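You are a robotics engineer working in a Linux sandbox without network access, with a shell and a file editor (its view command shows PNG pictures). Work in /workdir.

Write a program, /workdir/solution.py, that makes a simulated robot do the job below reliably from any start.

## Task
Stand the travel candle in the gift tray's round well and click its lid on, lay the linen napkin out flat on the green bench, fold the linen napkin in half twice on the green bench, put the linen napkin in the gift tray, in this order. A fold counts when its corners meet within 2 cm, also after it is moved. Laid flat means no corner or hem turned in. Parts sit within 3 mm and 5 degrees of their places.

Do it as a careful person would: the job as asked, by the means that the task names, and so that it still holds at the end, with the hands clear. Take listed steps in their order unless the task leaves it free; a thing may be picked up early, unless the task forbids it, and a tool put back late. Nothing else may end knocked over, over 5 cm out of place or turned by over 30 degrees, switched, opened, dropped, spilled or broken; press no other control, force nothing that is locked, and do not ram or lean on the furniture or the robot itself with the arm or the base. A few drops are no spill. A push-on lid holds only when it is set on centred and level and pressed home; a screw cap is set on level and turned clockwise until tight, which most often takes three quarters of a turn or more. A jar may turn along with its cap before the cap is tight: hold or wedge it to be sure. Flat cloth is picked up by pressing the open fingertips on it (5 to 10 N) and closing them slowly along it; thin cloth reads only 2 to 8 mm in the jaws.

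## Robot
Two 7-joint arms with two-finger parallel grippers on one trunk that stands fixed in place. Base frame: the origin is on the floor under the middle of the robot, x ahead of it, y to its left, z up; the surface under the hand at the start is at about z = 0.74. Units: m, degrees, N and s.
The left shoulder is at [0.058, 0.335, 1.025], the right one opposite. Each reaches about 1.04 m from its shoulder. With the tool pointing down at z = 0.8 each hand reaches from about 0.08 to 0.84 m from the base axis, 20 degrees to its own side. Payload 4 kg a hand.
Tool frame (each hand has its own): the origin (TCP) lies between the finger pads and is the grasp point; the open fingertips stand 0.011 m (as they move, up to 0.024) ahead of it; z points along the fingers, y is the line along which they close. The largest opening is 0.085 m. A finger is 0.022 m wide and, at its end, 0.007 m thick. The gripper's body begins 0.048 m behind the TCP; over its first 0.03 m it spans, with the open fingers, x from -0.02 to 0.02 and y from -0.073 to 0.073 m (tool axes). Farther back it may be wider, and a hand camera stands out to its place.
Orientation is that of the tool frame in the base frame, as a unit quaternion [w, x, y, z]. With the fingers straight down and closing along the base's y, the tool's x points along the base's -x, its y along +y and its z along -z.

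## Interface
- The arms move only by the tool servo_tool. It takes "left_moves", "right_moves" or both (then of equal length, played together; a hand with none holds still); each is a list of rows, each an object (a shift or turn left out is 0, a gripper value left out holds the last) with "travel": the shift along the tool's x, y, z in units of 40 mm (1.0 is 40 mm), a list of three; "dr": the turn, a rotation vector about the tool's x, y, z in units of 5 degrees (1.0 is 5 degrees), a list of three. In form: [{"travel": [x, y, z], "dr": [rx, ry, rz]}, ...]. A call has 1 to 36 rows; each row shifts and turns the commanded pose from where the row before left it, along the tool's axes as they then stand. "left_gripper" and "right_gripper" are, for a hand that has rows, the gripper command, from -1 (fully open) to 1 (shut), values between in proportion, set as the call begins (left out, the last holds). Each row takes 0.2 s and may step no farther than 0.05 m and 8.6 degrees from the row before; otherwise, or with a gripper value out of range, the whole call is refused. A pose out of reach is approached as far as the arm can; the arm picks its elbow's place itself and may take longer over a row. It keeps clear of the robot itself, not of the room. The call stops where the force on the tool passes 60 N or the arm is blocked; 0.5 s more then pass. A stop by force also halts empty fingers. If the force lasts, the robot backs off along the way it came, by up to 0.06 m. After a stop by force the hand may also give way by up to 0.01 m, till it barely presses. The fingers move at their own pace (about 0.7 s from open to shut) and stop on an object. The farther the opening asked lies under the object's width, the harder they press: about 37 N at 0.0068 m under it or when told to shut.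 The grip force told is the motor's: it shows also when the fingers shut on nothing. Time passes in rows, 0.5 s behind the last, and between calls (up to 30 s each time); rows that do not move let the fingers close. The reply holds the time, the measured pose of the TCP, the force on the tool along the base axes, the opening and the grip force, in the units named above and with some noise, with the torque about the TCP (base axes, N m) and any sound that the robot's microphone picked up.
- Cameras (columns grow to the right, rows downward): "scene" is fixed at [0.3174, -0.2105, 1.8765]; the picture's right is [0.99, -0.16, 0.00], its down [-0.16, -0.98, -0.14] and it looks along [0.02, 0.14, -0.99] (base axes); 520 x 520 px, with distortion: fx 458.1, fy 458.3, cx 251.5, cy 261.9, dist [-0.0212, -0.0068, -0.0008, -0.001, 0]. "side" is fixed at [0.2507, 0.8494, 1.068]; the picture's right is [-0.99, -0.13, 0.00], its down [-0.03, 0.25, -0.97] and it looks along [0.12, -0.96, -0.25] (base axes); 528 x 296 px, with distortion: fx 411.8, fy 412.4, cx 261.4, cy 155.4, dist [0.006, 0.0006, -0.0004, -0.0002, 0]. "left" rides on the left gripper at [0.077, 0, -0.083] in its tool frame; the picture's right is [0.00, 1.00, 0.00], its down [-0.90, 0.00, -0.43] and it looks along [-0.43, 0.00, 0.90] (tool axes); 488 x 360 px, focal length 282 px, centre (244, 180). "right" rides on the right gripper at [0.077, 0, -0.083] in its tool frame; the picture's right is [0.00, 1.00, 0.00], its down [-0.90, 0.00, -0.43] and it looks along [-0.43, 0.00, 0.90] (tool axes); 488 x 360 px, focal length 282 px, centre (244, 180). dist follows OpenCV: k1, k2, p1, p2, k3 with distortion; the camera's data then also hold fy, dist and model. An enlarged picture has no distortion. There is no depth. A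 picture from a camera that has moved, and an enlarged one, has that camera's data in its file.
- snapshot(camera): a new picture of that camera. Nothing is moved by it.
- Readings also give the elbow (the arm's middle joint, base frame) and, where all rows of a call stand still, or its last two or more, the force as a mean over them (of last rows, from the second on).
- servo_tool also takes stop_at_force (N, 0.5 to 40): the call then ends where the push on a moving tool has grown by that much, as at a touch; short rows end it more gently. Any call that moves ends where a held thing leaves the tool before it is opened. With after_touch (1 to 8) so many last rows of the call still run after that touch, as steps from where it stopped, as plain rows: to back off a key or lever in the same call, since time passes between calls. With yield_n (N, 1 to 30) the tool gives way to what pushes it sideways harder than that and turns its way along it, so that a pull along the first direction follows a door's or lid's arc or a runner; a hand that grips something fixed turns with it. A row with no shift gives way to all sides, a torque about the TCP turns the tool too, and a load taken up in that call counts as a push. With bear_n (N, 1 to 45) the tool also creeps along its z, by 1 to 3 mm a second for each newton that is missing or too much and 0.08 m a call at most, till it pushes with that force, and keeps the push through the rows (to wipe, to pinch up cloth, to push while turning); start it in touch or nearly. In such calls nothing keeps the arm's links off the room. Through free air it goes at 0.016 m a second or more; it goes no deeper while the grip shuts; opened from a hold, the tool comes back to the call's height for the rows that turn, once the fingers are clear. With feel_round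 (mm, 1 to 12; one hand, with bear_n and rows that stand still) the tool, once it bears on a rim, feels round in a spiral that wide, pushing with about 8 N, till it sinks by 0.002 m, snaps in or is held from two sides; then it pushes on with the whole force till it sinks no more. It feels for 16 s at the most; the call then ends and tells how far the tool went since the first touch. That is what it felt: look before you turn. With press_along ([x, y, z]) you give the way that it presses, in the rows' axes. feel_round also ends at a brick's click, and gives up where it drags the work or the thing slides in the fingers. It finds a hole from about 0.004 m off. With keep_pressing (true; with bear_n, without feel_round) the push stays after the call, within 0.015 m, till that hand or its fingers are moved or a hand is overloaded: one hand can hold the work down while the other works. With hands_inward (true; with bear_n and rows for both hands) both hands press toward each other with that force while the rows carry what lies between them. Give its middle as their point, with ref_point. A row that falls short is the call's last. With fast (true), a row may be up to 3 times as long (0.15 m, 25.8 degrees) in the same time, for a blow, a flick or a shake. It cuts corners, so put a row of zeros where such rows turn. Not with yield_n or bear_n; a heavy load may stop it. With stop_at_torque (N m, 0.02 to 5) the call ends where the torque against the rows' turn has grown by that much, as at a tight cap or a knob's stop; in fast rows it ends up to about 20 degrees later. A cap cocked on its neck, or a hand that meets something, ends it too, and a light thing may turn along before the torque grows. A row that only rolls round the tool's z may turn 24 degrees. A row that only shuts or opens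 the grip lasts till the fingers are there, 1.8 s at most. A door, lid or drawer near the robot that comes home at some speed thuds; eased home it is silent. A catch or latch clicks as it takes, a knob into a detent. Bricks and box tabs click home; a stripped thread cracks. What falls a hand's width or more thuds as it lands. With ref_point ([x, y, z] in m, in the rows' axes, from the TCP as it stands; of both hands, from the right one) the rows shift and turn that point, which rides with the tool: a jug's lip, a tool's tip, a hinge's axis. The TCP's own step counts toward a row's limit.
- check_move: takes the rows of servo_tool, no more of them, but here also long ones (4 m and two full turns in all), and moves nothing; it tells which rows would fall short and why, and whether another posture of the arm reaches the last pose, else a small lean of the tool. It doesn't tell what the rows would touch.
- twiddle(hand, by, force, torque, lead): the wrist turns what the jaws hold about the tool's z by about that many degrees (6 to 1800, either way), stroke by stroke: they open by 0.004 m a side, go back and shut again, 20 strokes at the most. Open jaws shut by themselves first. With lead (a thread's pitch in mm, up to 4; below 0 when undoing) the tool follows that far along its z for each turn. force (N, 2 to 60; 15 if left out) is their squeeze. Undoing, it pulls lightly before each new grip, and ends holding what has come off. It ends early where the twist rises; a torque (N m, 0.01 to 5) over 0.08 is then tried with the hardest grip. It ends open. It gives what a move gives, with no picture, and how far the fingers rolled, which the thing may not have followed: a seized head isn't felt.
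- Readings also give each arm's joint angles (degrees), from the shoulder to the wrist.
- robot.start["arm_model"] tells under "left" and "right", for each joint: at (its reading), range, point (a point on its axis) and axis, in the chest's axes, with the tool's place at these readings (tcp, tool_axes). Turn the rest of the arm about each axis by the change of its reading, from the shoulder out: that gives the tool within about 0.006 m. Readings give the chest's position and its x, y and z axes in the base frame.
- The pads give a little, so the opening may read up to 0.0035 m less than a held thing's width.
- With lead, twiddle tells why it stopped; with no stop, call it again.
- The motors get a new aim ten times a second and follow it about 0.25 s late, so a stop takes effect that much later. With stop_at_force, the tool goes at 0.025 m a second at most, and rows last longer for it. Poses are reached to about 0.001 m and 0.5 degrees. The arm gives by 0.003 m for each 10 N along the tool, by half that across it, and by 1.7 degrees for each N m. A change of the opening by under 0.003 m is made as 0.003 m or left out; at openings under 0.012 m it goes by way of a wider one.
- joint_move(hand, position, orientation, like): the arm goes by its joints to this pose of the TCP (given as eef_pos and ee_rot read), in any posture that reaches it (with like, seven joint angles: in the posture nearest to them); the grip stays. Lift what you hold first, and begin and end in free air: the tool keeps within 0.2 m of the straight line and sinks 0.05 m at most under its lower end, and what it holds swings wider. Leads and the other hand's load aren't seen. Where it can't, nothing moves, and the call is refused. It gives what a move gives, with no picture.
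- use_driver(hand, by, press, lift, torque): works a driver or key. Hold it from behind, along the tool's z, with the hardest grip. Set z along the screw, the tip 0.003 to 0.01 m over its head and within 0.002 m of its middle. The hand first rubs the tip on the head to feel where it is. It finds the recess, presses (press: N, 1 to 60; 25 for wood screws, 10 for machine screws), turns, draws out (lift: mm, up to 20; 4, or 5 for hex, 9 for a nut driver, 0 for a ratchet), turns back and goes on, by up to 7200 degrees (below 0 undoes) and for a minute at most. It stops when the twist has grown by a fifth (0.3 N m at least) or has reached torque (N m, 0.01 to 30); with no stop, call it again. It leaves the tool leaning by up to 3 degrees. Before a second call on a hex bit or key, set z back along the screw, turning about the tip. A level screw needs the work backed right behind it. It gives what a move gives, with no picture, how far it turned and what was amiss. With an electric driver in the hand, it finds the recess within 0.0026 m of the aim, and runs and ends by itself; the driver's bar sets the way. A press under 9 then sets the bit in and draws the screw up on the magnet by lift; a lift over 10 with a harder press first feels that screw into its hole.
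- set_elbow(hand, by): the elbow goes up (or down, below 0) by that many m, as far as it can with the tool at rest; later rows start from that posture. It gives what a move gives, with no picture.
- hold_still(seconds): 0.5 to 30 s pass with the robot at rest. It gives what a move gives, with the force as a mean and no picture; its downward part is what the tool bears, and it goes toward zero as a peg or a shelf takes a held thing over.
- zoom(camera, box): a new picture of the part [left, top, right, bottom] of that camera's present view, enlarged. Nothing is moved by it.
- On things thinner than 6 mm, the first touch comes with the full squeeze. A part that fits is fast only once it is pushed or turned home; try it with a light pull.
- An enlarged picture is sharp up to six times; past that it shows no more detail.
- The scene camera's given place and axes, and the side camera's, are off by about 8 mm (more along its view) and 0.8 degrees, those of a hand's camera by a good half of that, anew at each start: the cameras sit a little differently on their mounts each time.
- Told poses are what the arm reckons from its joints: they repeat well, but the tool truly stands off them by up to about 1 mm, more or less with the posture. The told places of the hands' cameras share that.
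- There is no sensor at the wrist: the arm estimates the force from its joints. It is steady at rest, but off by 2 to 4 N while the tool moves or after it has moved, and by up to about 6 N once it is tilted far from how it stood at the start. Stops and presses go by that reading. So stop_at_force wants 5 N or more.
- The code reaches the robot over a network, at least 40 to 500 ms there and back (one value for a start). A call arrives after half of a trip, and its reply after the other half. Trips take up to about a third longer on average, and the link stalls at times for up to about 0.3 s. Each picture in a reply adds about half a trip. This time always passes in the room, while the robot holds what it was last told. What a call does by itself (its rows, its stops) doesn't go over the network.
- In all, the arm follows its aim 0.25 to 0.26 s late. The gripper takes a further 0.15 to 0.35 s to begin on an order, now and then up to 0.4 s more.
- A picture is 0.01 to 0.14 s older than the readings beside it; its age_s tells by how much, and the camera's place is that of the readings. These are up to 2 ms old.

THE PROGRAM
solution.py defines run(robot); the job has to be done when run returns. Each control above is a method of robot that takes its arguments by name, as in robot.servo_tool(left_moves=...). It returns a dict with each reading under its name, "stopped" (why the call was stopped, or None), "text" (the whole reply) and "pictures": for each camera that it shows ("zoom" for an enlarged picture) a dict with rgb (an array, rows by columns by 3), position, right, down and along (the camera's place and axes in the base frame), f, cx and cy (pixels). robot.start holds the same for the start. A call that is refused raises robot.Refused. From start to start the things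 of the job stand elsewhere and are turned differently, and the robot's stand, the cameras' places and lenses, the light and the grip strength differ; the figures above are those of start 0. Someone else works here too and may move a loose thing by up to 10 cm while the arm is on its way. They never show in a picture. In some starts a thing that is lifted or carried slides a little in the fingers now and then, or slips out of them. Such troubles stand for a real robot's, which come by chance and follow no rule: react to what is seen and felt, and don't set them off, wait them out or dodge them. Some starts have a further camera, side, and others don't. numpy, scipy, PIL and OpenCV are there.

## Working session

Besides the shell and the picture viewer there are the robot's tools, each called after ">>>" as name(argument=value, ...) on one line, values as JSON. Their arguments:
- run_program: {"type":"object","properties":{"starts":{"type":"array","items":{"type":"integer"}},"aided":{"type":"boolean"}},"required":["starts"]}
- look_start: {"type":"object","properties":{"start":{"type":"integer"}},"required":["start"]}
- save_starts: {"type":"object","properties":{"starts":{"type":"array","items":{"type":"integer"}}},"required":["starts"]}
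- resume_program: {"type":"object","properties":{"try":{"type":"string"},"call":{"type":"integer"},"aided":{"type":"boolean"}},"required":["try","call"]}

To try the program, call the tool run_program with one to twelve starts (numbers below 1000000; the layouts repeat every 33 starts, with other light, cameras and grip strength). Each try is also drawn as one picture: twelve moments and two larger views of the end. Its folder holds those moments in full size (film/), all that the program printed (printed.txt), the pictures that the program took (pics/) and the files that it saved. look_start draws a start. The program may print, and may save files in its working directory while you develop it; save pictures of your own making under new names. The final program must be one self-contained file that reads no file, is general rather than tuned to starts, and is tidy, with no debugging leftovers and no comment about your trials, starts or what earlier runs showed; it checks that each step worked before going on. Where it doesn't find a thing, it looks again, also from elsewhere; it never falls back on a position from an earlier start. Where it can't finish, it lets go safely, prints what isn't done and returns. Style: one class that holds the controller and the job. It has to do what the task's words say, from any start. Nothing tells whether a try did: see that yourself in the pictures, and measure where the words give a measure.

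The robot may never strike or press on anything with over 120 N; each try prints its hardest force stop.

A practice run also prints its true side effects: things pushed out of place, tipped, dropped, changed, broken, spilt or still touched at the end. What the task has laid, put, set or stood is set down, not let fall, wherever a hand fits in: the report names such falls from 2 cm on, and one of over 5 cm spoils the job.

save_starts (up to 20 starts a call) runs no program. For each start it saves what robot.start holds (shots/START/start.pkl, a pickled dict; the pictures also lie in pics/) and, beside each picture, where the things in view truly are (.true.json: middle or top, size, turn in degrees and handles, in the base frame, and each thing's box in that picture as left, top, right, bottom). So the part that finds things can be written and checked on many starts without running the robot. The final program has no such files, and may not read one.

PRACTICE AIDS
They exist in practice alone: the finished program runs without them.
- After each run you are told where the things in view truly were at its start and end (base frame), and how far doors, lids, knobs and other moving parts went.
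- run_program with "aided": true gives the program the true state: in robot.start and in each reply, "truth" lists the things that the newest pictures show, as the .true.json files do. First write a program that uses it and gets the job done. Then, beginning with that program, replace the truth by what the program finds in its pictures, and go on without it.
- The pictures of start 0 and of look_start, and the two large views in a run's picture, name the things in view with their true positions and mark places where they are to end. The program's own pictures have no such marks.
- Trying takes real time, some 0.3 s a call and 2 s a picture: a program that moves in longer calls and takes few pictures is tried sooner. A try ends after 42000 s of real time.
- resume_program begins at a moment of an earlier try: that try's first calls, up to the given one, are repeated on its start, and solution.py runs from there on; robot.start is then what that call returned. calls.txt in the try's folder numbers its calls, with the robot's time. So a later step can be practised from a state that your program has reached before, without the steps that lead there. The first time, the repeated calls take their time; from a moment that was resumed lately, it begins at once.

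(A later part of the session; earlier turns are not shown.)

```bash
cd /workdir; ls; wc -l src/*.py; cat build.sh final.sh
```

```text
an1.py
an10.py
an11.py
an12.py
an13.py
an14.py
an15.py
an16.py
an17.py
an18.py
an19.py
an2.py
an20.py
an21.py
an22.py
an23.py
an24.py
an25.py
an3.py
an4.py
an5.py
an6.py
an7.py
an8.py
an9.py
build.sh
cal005.pkl
ch.py
ch2.py
cl.sh
cv.py
ds
ds.py
f3.py
fake.py
final.sh
h.py
h2.py
h3.py
h9.py
heaps.py
host.sh
lg.sh
lib.py
live
live.sh
mont.py
mv.py
old
pics
pk.py
pl.py
pn.py
rl.py
runs
shots
sm.sh
sm2.sh
sn.py
solution.py
src
st.py
start0
state.py
t1.py
t2.py
t3.py
t4.py
t5.py
t6.py
tr.py
trials.pkl
trials22.pkl
v
zz.py
   169 src/a_head.py
   230 src/b_see.py
   159 src/c_cloth.py
   305 src/d_job.py
    70 src/dev.py
   493 src/e_job.py
   127 src/x_cloth1.py
    16 src/x_cloth10.py
    98 src/x_cloth11.py
   143 src/x_cloth2.py
   113 src/x_cloth3.py
    90 src/x_cloth4.py
    95 src/x_cloth5.py
    25 src/x_cloth6.py
    22 src/x_cloth7.py
    20 src/x_cloth8.py
   145 src/x_cloth9.py
    32 src/x_e1.py
    28 src/x_exp.py
    24 src/x_host.py
    64 src/x_live.py
    93 src/x_log.py
     4 src/x_run.py
     3 src/x_state.py
  2568 total
#!/bin/bash
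# build.sh [extra...] : development build
cd /workdir; cat src/a_head.py src/b_see.py $(ls src/c_cloth.py 2>/dev/null) src/d_job.py $(ls src/e_job.py 2>/dev/null) ${1:-src/x_run.py} src/dev.py > solution.py; python -c "import ast;ast.parse(open('solution.py').read())"
#!/bin/bash
cd /workdir; cat src/a_head.py src/b_see.py src/c_cloth.py src/d_job.py src/e_job.py src/x_run.py > solution.py; python -c "import ast;ast.parse(open('solution.py').read())"
```

```bash
cd /workdir; cat src/e_job.py
```

```text
    # ------------------------------------------------------------------- handling the cloth

    def tips(self, hand):
        """The middle of the fingertips, with its height counted from the bench."""
        p = self.at(hand)
        return p[:3] + axes(p)[:, 2] * tip_ahead(self.width(hand)) - [0, 0, BENCH]

    def has_cloth(self, hand):
        return 0.0005 < self.width(hand) < 0.02

    def park(self, hand):
        self.go({hand: pose((0.36, SIDE[hand] * 0.42), 1.0, SIDE[hand] * 200)})

    def off_tray(self, points):
        """How far points of the bench lie from the tray."""
        local = (points[..., :2] - self.tray) @ np.array([self.tray_axis, turned(self.tray_axis, 90)]).T
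        return (np.abs(local) - TRAY_SIZE / 2).max(-1)

    def compartment(self):
        return self.tray + COMPARTMENT_OFFSET * self.tray_axis

    def workplace(self):
        """The middle of the place for the spread napkin: beside the tray, where both hands reach."""
        return np.array([max(self.front + 0.205, 0.525), max(self.tray[1] + TRAY_SIZE[1] / 2 + 0.225, 0.0)])

    def see_napkin(self):
        """The napkin on the bench, seen from two sides."""
        def find(views, middle, span, cell):
            points = grid_around(middle, span, cell, BENCH + 0.002)
            return find_napkin(views, points, self.off_tray(points) > 0.012)

        for _ in range(5):
            middle = self.napkin
            both = {h: reaching(h, middle + [0, SIDE[h] * 0.13], 1.06, SIDE[h] * 265) for h in HANDS}
            if length(middle - SHOULDER['right'][:2]) < 0.78 and middle[1] < 0.22 and self.try_go(both, WIDEST):
                views = [self.look(hand) for hand in HANDS]
            else:
                views = []
                self.park('right')
                for aside in (0.1, -0.1):
                    self.go({'left': reaching('left', middle + [-0.03, aside], 1.07, 180, lean=(10, 0))}, WIDEST)
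                    views.append(self.look('left'))
            found = find(views, middle, 0.4, 0.0015) or self.survey(lambda view: find([view], view['at'], 0.6, CELL))
            if found is None:
                break
            self.napkin = frame(found['outline']).mean(0)
            if length(self.napkin - middle) < (0.15 if found['whole'] else 0.03):
                return found
        raise RuntimeError('the napkin is not found')

    def pinch(self, grips, opening=PINCH, force=8):
        """Pinches up the cloth from each hand's pose, and tells whether every hand has it; else lets it go."""
        if self.try_go({hand: shifted(p, z=0.04) for hand, p in grips.items()}, opening):
            self.move({hand: shifted(p, z=0.006) for hand, p in grips.items()}, 0.02)
            self.move(grips, 0.006)
            self.hold(grips, 6, bear_n=force)
            self.hold(grips, 2, bear_n=force, width=0.005)
            self.squeeze(grips)
            if all(self.has_cloth(hand) for hand in grips):
                return True
        self.release(grips, opening)
        return False

    def squeeze(self, hands):
        """Shuts the fingers on the cloth; those that stop with a light grip take it anew."""
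        self.hold(hands, width=0)
        weak = [hand for hand in hands if self.now[hand + '_grasp_force'] < 7]
        if weak:
            self.hold(weak, width=max(map(self.width, weak)) + 0.003)
            self.hold(weak, width=0)

    def release(self, hands, opening=PINCH):
        self.hold(hands, width=opening)
        self.move({hand: lifted(hand, self.at(hand)) for hand in hands})

    def stroke(self, shifts, **options):
        """Shifts the hands over the bench while their fingertips press on it."""
        self.move({hand: shifted(self.at(hand), xy) for hand, xy in shifts.items()}, 0.006, rows=4, bear_n=6, **options)

    def stance(self, hands):
        """How the cloth is held: x, y and height of the middle between the hands, the heading of the line from
        the right hand to the left (a single hand's yaw), and half their distance."""
        first, last = self.tips(hands[0]), self.tips(hands[-1])
        angle = 90 + wrap(heading(first - last) - 90) if len(hands) > 1 else self.at(hands[0])[3]
        return np.array([*(first + last) / 2, angle, length((first - last)[:2]) / 2])

    def sweep(self, hands, stances, step=0.03, **options):
        """Takes the hands that hold the cloth through the stances, and tells whether they all still have it."""
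        stances = [self.stance(hands), *map(np.array, stances)]
        steps = np.vstack([np.linspace(a, b, 7)[1:] for a, b in zip(stances, stances[1:])])
        start, paths = {hand: SIDE[hand] * self.at(hand)[3] for hand in hands}, {hand: [] for hand in hands}
        for x, y, z, angle, half in steps:
            yaws = {hand: SIDE[hand] * np.clip(yaw + SIDE[hand] * (angle - stances[0][3]), min(yaw, 50), max(yaw, 290))
                    for hand, yaw in start.items()}
            lean, way = [np.interp(x, [0.12, 0.31], [-35, 0]), 0], toward(angle)
            poses = kept_apart(lambda splay: {
                h: touching(h, [x, y] + SIDE[h] * half * way, yaws[h], z, lean - SIDE[h] * splay * way) for h in hands},
                np.interp(half, [0.08, 0.11], [10, 0]) * (len(hands) - 1))
            for hand in hands:
                paths[hand].append(poses[hand])
        self.move(paths, step, **options)
        return all(self.has_cloth(hand) for hand in hands)

    # ------------------------------------------------------------------ spreading the napkin

    def pinches(self, hand, outline, point, angle, opening):
        """The ways to pinch near a point of the outline, as (cost, pose); angle is the yaw that suits best."""
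        ways = []
        for turn in np.arange(0, 180, 22.5):
            spot, off = pinch_spot(outline, point, toward(angle + turn + 90), opening)
            for yaw in angle + turn + np.arange(-540, 361, 180):
                p = pinching(hand, spot, yaw, opening)
                later = SIDE[hand] * (yaw + 90 - angle)
                if 30 < SIDE[hand] * yaw < 295 and length(p[4:]) < 45 and self.off_tray(spot) > opening / 2 + 0.02:
                    ways.append((off + 0.025 * abs(math.sin(math.radians(turn))) + length(p[4:]) / 2500
                                 + max(abs(later - 170) - 120, 0) / 2000, p))
        return ways

    def choose_grips(self, napkin, opening, shunned, sideways):
        """Where to pinch next: away from the shunned points and, if sideways, rather at a side of the last lay.

        Gives the hands' poses; the way along x that lays the napkin down without turning it over, or 0 for a
        heap; and whether both hands take the edge that trailed last.
        """
        outline = napkin['outline']
        trailing = (outline[:, 0] * self.laid).max() - outline[:, 0] * self.laid
        opened, spread = area(outline) > OPENED, area(outline) > 0.05
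        weights = (0, 5) if opened else (-4, 5) if sideways else (2, 5)
        pairs = [(score - 0.5 * sum(length(v['at'] - m) < 0.06 for v in (a, b) for m in shunned), a, b)
                 for score, a, b in ranked_pairs(napkin, trailing, weights)]
        pairs = sorted(pairs, key=lambda pair: -pair[0])[:10]
        best, choice = pairs[0][0] - 2.2 if pairs else 0, None
        for score, a, b in pairs:
            for ends, way in (((a, b), -1), ((b, a), 1)):
                angle = 90 + wrap(heading(ends[0]['at'] - ends[1]['at']) - 90)
                merit = score - (abs(angle - 90) / 170) ** 2 + way * (0.4 if opened else 0.2 * spread)
                if abs(angle - 90) > 105 or merit - 0.7 < best:
                    continue
                ways = [[(cost, p, arm_balls(h, p)) for cost, p in self.pinches(h, outline, v['at'], angle, opening)]
                        for h, v in zip(HANDS, ends)]
                for (cost, p, balls), (other_cost, q, others) in itertools.product(*ways):
                    worth = merit - 10 * (cost + other_cost)
                    if worth > best and length((p - q)[:2]) > 0.145 and gap(balls, others) > 0.012:
                        best, choice = worth, ({'left': p, 'right': q}, way * spread,
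                                               trailing[[a['index'], b['index']]].min() > 0.12)
        if choice:
            return choice
        single = [(cost - 0.05 * v['square'] + 0.05 * sum(length(v['at'] - m) < 0.06 for m in shunned), hand, p)
                  for v in vertices(outline) for hand in HANDS
                  for cost, p in self.pinches(hand, outline, v['at'], 90, opening)]
        if not single:
            raise RuntimeError('the napkin lies out of reach')
        _, hand, p = min(single, key=lambda way: way[0])
        return {hand: p}, 0, False

    def over_edge(self, hanging, end):
        """The way (x, height) that lowers cloth of this length beyond the bench's front edge and draws it onto
        the bench from there, so that no hem can turn under."""
        edge = self.front - BENCH_RIM
        back = min(0.06, edge - 0.15)
        return [(edge - back, hanging + 0.03), (edge - back / 2, 0.65 * hanging), (edge + 0.37 * hanging, 0.47 * hanging),
                (min(edge + hanging + 0.04, end - 0.025), 0.03)]

    def trail_out(self, hands, way):
        """Lifts the pinched napkin, stretches it between the hands and lays it down by drawing it along x.

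        Gives half the distance between the hands, or None where a hand loses the cloth.
        """
        (x, y), now = self.workplace(), self.stance(hands)
        angle, half = 90 if len(hands) > 1 else now[3], max(now[4] - 0.006, 0)
        near, rise = max(x - 0.26, 0.28), 0.16 if self.off_tray(now) > 0 else 0.38
        if not self.sweep(hands, [(*now[:2], rise, now[3], half), (x + 0.04 if way < 0 else near, y, 0.38, angle, half)], 0.04):
            return None
        if len(hands) > 1:
            now = self.stance(hands)
            if not self.sweep(hands, [(*now[:4], 0.24)], 0.002 if now[4] > 0.12 else 0.003, stop_at_force=5):
                return None
            half = self.stance(hands)[4] - 0.003
        y += max(half - 0.165, 0)
        neat = way and half < 0.175
        way, height = way if neat else 1, 0.325 if neat and half > WHOLE_HEM else 0.41
        end = x + (0.14 * way + 0.02 if neat else 0.2 if len(hands) > 1 else 0.25)
        start = end + 0.39 if way < 0 else near
        path = [(start, height), (start + 0.12 * way, min(height - 0.04, 0.33)), (end - 0.02 * way, 0.033), (end + 0.01 * way, 0.025)]
        if neat and way > 0:
            path = self.over_edge(max(height - 0.03, 0.33), end) + path[-1:]
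        path = [(at, y, z, angle, half) for at, z in path]
        if not (self.sweep(hands, path[:1], 0.035) and self.sweep(hands, path[1:])):
            return None
        self.sweep(hands, [(end, y, 0.002 if neat else 0.012, angle, half)], 0.006)
        if neat:
            self.hold(hands, 4, bear_n=6)
            self.stroke(dict.fromkeys(hands, (0.012 * way, 0)), width=PINCH)
            self.stroke({hand: (0.018 * way, SIDE[hand] * 0.004) for hand in hands})
        self.held = [self.tips(hand)[:2] - [0.02 * way, 0] for hand in hands]
        self.release(hands)
        self.napkin, self.laid = np.array([x + 0.02 + 0.02 * way, y]), way
        return half

    def lay_anew(self, hands, way):
        """Lays the pinched napkin out, with one hand if the other loses it; gives half the hands' distance."""
        hands = list(hands)
        while hands:
            half = self.trail_out(hands, way if len(hands) > 1 else 0)
            if half is not None:
                return half
            for hand in [h for h in hands if not self.has_cloth(h)]:
                hands.remove(hand)
                self.release([hand])
                self.park(hand)
        self.laid = 0
        return 0

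    def draw(self, outline, side):
        """Draws the napkin a little toward one side of its frame, which rolls out what is tucked under behind."""
        box = frame(outline)
        middle, ends = box.mean(0), np.roll(box, -side, 0)[:2]
        way = unit(ends.mean(0) - middle)
        places = ({'left': ends[0], 'right': ends[1]}, {'right': ends.mean(0)},
                  {'left': ends[1], 'right': ends[0]}, {'left': ends.mean(0)})[side]
        room = (outline[:, 0].min() - self.front, self.off_tray(outline).min(), 0.082, 0.1)[side] - 0.022
        shift, poses = np.clip(room, 0.012, 0.078) * way, {}
        for hand, place in places.items():
            spot = pinch_spot(outline, place + 0.033 * unit(middle - place), toward(0), 0.008)[0]
            poses[hand] = shifted(touching(hand, spot + shift * (side == 2), SIDE[hand] * 265, 0.004), -shift * (side == 2))
        self.go({hand: shifted(p, z=0.03) for hand, p in poses.items()}, 0.04 * (side % 2))
        self.move(poses, 0.009)
        self.hold(poses, 6, bear_n=6)
        self.stroke({hand: shift + [0, SIDE[hand] * 0.004] for hand in poses})
        self.move({hand: lifted(hand, self.at(hand)) for hand in poses})
        self.napkin = middle + shift

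    def iron(self, outline):
        """Strokes outward just over the places where the square is not full, which turns back what stands up."""
        middle = frame(outline).mean(0)
        for rim, edge in sorted(flaws(outline), key=lambda flaw: flaw[0][1]):
            hand = HANDS[int(rim[1] < min(middle[1], 0.15))]
            other, out = HANDS[hand == 'left'], unit(rim - edge)
            start, end = 2 * edge - rim - 0.018 * out, rim - 0.011 * out
            if self.off_tray(end) < 0.02:
                continue
            if SIDE[other] * (self.at(other)[1] - middle[1]) < 0.28:
                self.move({other: [lifted(other, self.at(other)),
                                   reaching(other, (0.45, middle[1] + SIDE[other] * 0.3), 1.0, self.at(other)[3])]})
            path = [touching(hand, xy, SIDE[hand] * 265, z) for xy, z in ((start, 0.035), (start, 0.005), (end, 0.005))]
            self.move({hand: [pose(self.at(hand), max(self.at(hand)[2], path[0][2]), path[0][3], self.at(hand)[4:]), path[0]]}, width=0)
            self.move({hand: path[1:]}, 0.009)
            self.hold([hand], 4, bear_n=5)
            self.move({hand: shifted(self.at(hand), z=0.04)})

    def touch_up(self, outline, touches):
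        """Draws or irons a napkin that lies nearly flat, if that isn't among the touches yet; tells whether it did."""
        lacks = np.roll(cKDTree(outline).query(square_rim(outline))[0].mean(1), 2) + [0, 0, 0, 0.001]
        lacks[[side for side in touches if side != 'iron']] = 0
        if not touches or lacks.max() > 0.007:
            touches.append(int(lacks.argmax()) if touches else 2 if self.laid < 0 else 0)
            self.draw(outline, touches[-1])
        elif 'iron' not in touches and 0 < len(flaws(outline)) < 6:
            touches.append('iron')
            self.iron(outline)
        else:
            return False
        return True

    def spread_napkin(self, napkin):
        """Works the napkin open till it lies as a full square, and gives its outline then."""
        missed, touches, before, sideways = [], [], 0, False
        while self.now['time_s'] < PATIENCE:
            outline = napkin['outline']
            if is_folded(outline, 0) and hollow(outline) < (0.008, 0.0105, HOLLOW[0])[min(len(touches), 2)]:
                return outline
            short, long = sides(frame(outline))
            nearly = short > 0.275 and long > 0.325 and area(outline) > 0.93 * short * long
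            if not (nearly and self.touch_up(outline, touches)):
                opening, touches = PINCH + 0.008 * min(len(missed), 2), []
                stalled = self.held if not nearly and abs(area(outline) - before) < 0.004 else []
                grips, way, trailed = self.choose_grips(napkin, opening, missed + 2 * stalled, sideways)
                for hand in set(HANDS) - set(grips):
                    self.park(hand)
                if self.pinch(grips, opening):
                    half = self.lay_anew(grips, way)
                    missed, before, sideways = [], area(outline), way and trailed and half < WHOLE_HEM
                else:
                    missed += [p[:2] for p in grips.values()]
            napkin = self.see_napkin()
        raise RuntimeError('the napkin does not come to lie flat')

    # --------------------------------------------------------------- folding and packing it

    def yaw_for(self, hand, angle):
        """The yaw, angle or its opposite, that has the camera outward or ahead."""
        return min(angle + np.arange(-540, 541, 180), key=lambda yaw: abs(SIDE[hand] * yaw - 210))

    def fold(self, hems):
        """Lifts the pinched middle line till both halves hang free, and lays them down to end at x = hems."""
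        now, y, hanging = self.stance(HANDS), max(self.workplace()[1], 0.02), (NAPKIN_SIDE - PINCH) / 2
        half, end = now[4] - 0.002, hems + hanging
        lift = [(*now[:2], 0.1, now[3], half), (now[0] - 0.04, now[1], hanging + 0.034, now[3], half)]
        path = [(x, y, z, 90, half) for x, z in self.over_edge(hanging + 0.009, end) + [(end, 0.004)]]
        if self.sweep(HANDS, lift, 0.025) and self.sweep(HANDS, path[:1], 0.025) and self.sweep(HANDS, path[1:], 0.018):
            self.sweep(HANDS, [(end + 0.032, *path[-1][1:])], 0.007, width=0.035)
            self.move({hand: lifted(hand, self.at(hand)) for hand in HANDS})
            self.napkin, self.laid = np.array([hems + NAPKIN_SIDE / 4, y]), 0
        else:
            self.lay_anew(HANDS, 0)

    def fold_once(self, outline):
        """Takes the middles of the left and the right hem, and folds."""
        box = frame(outline)
        ends = [box[[0, 3]].mean(0), box[[1, 2]].mean(0)]
        across = heading(ends[0] - ends[1])
        if self.pinch({hand: pinching(hand, end - SIDE[hand] * 0.012 * toward(across), self.yaw_for(hand, across), PINCH)
                       for hand, end in zip(HANDS, ends)}):
            self.fold(max(self.front + 0.03, 0.39))

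    def take_layers(self, crease, hem, rise=0.05, opening=PINCH, force=8, inset=0.012):
        """Pinches the crease and lifts it, which raises a ridge in both layers, and pinches that at the hems.

        Tells whether the hand there has both layers.
        """
        out, span = unit(crease - hem), length(crease - hem) - 0.013
        slack = span - math.sqrt(span ** 2 - rise * (rise + PINCH))
        grips = kept_apart(lambda splay: {
            'left': pinching('left', crease - 0.013 * out, heading(out) + 180, PINCH, -splay * out),
            'right': pinching('right', hem + inset * out, heading(out) - 180, opening, splay * out)},
            np.interp(self.front, [0.4, 0.46], [12, 17]))
        self.try_go({hand: shifted(p, z=0.04) for hand, p in grips.items()}, PINCH)
        if not self.pinch({'left': grips['left']}):
            return False
        self.move({'left': shifted(grips['left'], -slack * out, rise), 'right': shifted(grips['right'], z=0.03)}, 0.015)
        if not self.pinch({'right': grips['right']}, opening, force):
            return False
        self.move({'left': shifted(grips['left'], z=0.05), 'right': shifted(self.at('right'), z=0.05)}, 0.015)
        return self.width('right') > 0.0025

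    def smooth(self, middle, along):
        """Sets the once folded napkin down again and draws its halves apart."""
        self.move({h: shifted(self.at(h), z=min(0.012 - self.tips(h)[2], 0) * self.has_cloth(h)) for h in HANDS}, 0.02)
        self.hold(HANDS, width=0.04)
        self.move({h: shifted(self.at(h), z=max(0.05 - self.tips(h)[2], 0)) for h in HANDS})
        poses = {h: touching(h, middle + SIDE[h] * 0.1 * along, self.at(h)[3], 0.004) for h in HANDS}
        self.move({h: [shifted(self.at(h), SIDE[h] * 0.1 * along), shifted(p, z=0.04)] for h, p in poses.items()})
        self.move(poses, 0.012)
        self.hold(HANDS, 4, bear_n=15)
        self.move({h: shifted(self.at(h), SIDE[h] * 0.04 * along) for h in HANDS}, 0.008, bear_n=15)
        self.move({hand: lifted(hand, self.at(hand)) for hand in HANDS})

    def middle_line(self, outline):
        """The middles of the crease and of the hems of the once folded napkin."""
        box = frame(outline)
        crease, hem = (outline[np.linalg.norm(outline - box[k].mean(0), axis=1).argmin()] for k in ([2, 3], [0, 1]))
        out = turned(unit(box[0] + box[3] - box[1] - box[2]), -90)
        crease, hem = (box.mean(0) + (end - box.mean(0)) @ out * out for end in (crease, hem))
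        return hem + out * min(length(crease - hem), NAPKIN_SIDE / 2 + 0.002), hem

    def fold_again(self, outline):
        crease, hem = self.middle_line(outline)
        if self.take_layers(crease, hem):
            self.fold(self.front + 0.05)
        else:
            self.smooth((crease + hem) / 2, turned(unit(crease - hem), 90))

    def scoop(self, edge, out, yaw):
        """One finger holds the folded napkin down while the other pushes its crease up against it."""
        opening = BITE + 0.009
        p = pinching('right', edge + (opening / 2 - BITE) * out, yaw, opening, -3.5 * out)
        self.go({'right': shifted(p, z=0.04)}, opening)
        self.move({'right': shifted(p, z=0.012)}, 0.02)
        self.move({'right': shifted(p, z=0.002)}, 0.005)
        self.hold(['right'], 7, bear_n=8)
        start = self.at('right')
        for width in [*np.arange(opening - 0.008, 0.014, -0.007), 0.005]:
            xy = start[:2] - (opening - max(width, 0.008)) / 2 * out
            self.move({'right': shifted(self.at('right'), xy - self.at('right')[:2])}, rows=2, bear_n=8, width=width)
        self.squeeze(['right'])
        return self.width('right') > 0.0022

    def unscoop(self, out):
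        """Sets the scooped crease down and lets it go, with the inner finger staying where it is."""
        self.hold(['right'], 5, bear_n=5)
        for width in np.linspace(self.width('right'), 0.024, 3)[1:]:
            shift = (width - self.width('right')) / 2 * out
            self.move({'right': shifted(self.at('right'), shift)}, rows=2, bear_n=5, width=width)
        self.move({'right': lifted('right', self.at('right'))})

    def unfold(self, outline, corner, floor=BENCH):
        """Pinches the folded napkin at the corner where the hems meet and lays it out anew; tells whether it did."""
        box = frame(outline)
        out = unit(box[corner] - box.mean(0))
        spot = pinch_spot(outline, box[corner] - 0.04 * out, out, PINCH)[0]
        grip = pinching('right', spot, self.yaw_for('right', heading(out) + 90), PINCH)
        self.park('left')
        if not self.pinch({'right': shifted(grip, z=floor - BENCH + 0.002)}):
            return False
        self.lay_anew(['right'], 0)
        return True

    def look_into_tray(self):
        self.go({'right': reaching('right', self.compartment() - [0.03, 0], 1.0, -180, lean=(10, 0))}, WIDEST)
        return self.look('right')

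    def see_in_tray(self, empty):
        """The outline of the napkin in the tray, given a view of the empty tray; or None."""
        points = grid_around(self.compartment(), 0.16, 0.001, TRAY_FLOOR + 0.005)
        return find_newcomer(empty, self.look_into_tray(), points)

    def within_tray(self, outline):
        """The outline as far as it lies between the compartment's walls."""
        ways = np.array([self.tray_axis, turned(self.tray_axis, 90)])
        local = (outline - self.compartment()) @ ways.T
        return self.compartment() + np.clip(local, -COMPARTMENT_SIDE / 2, COMPARTMENT_SIDE / 2) @ ways

    def is_packed(self, outline):
        return is_folded(outline, 2) and np.abs(outline - self.within_tray(outline)).max() < 0.005

    def draw_into_tray(self, outline):
        """Draws the folded napkin by its crease over the rim into the tray; tells whether the hand got hold of it."""
        middle, way = self.compartment(), turned(self.tray_axis, 90)
        way, box = -np.sign(way[1]) * way, frame(outline)
        out = turned(unit(box[3] - box[2]), -90)
        edge = outline[np.linalg.norm(outline - box[2:].mean(0), axis=1).argmin()]
        turn, yaw, ahead = wrap(heading(way) - heading(out)), heading(out) - 90, NAPKIN_SIDE / 4 - BITE + 0.004
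        if not self.scoop(edge, out, yaw):
            self.unscoop(out)
            return False
        centre, gate, path = box.mean(0), middle - 0.19 * way, []
        bend = centre + out * cross(gate - centre, way) / cross(out, way)
        for t in np.linspace(0.1, 1, 10):
            on_curve, swung = (1 - t) ** 2 * centre + 2 * t * (1 - t) * bend + t ** 2 * gate, turn * min(1.3 * t, 1)
            path.append((*(on_curve + (ahead + 0.01) * turned(out, swung)), min(0.02 + 0.1 * t, 0.055), yaw + swung, 0))
        inward = [(*(middle + s * way), z, yaw + turn, 0)
                  for s, z in ((-0.06, 0.055), (0, 0.028), (ahead - 0.01, 0.014), (ahead, 0.013))]
        if self.sweep(['right'], path, 0.015) and self.sweep(['right'], inward, 0.015):
            self.unscoop(way)
        else:
            self.release(['right'])
        self.napkin = (centre + self.tips('right')[:2]) / 2
        return True

    def put_in_tray(self, outline):
        """Puts the folded napkin in the tray and tells whether it lies neatly there; if not, takes it out again."""
        self.park('left')
        self.locate_tray()
        empty = self.look_into_tray()
        outline = self.see_in_tray(empty) if self.draw_into_tray(outline) else None
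        if outline is not None and self.is_packed(outline):
            return True
        while outline is not None and self.now['time_s'] < PATIENCE:
            outline = None if self.unfold(self.within_tray(outline), 0, TRAY_FLOOR) else self.see_in_tray(empty)
        return False

    def pack_napkin(self):
        """Spreads the napkin, folds it twice and puts it in the tray; whatever comes out untidy is done anew."""
        self.napkin = self.workplace() + [0.1, 0.3]
        napkin = self.see_napkin()
        while self.now['time_s'] < PATIENCE:
            self.fold_once(self.spread_napkin(napkin))
            napkin = self.see_napkin()
            for _ in range(4):
                if is_folded(napkin['outline'], 1):
                    self.fold_again(napkin['outline'])
                    napkin = self.see_napkin()
            if is_folded(napkin['outline'], 2):
                if self.put_in_tray(napkin['outline']):
                    return
                napkin = self.see_napkin()
            if not self.laid and sides(frame(napkin['outline']))[1] < 0.26:
                self.unfold(napkin['outline'], 1)
                napkin = self.see_napkin()
        raise RuntimeError('the napkin does not come to lie neatly folded in the tray')

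    # ------------------------------------------------------------------------- the whole job

    def stand_back(self):
        """Sets down whatever a hand still holds, and lifts the open hands clear."""
        for hand in HANDS:
            if self.width(hand) > 0.0005 and self.now[hand + '_grasp_force'] > 5:
                here = self.at(hand)
                self.move({hand: shifted(here, z=BENCH + 0.025 - here[2])}, 0.005, stop_at_force=6)
            self.let_go(hand)

    def run(self):
        steps = [('stand the candle in the well', self.stand_candle), ('click its lid on', self.close_candle),
                 ('lay the napkin flat, fold it twice and put it in the tray', self.pack_napkin)]
        for k, (_, step) in enumerate(steps):
            try:
                step()
            except (RuntimeError, self.robot.Refused) as trouble:
                print(f'Stopped: {trouble}. Not done: {"; ".join(name for name, _ in steps[k:])}.')
                self.stand_back()
                return
        print('The candle stands closed in the well, and the napkin lies folded in the tray.')
```

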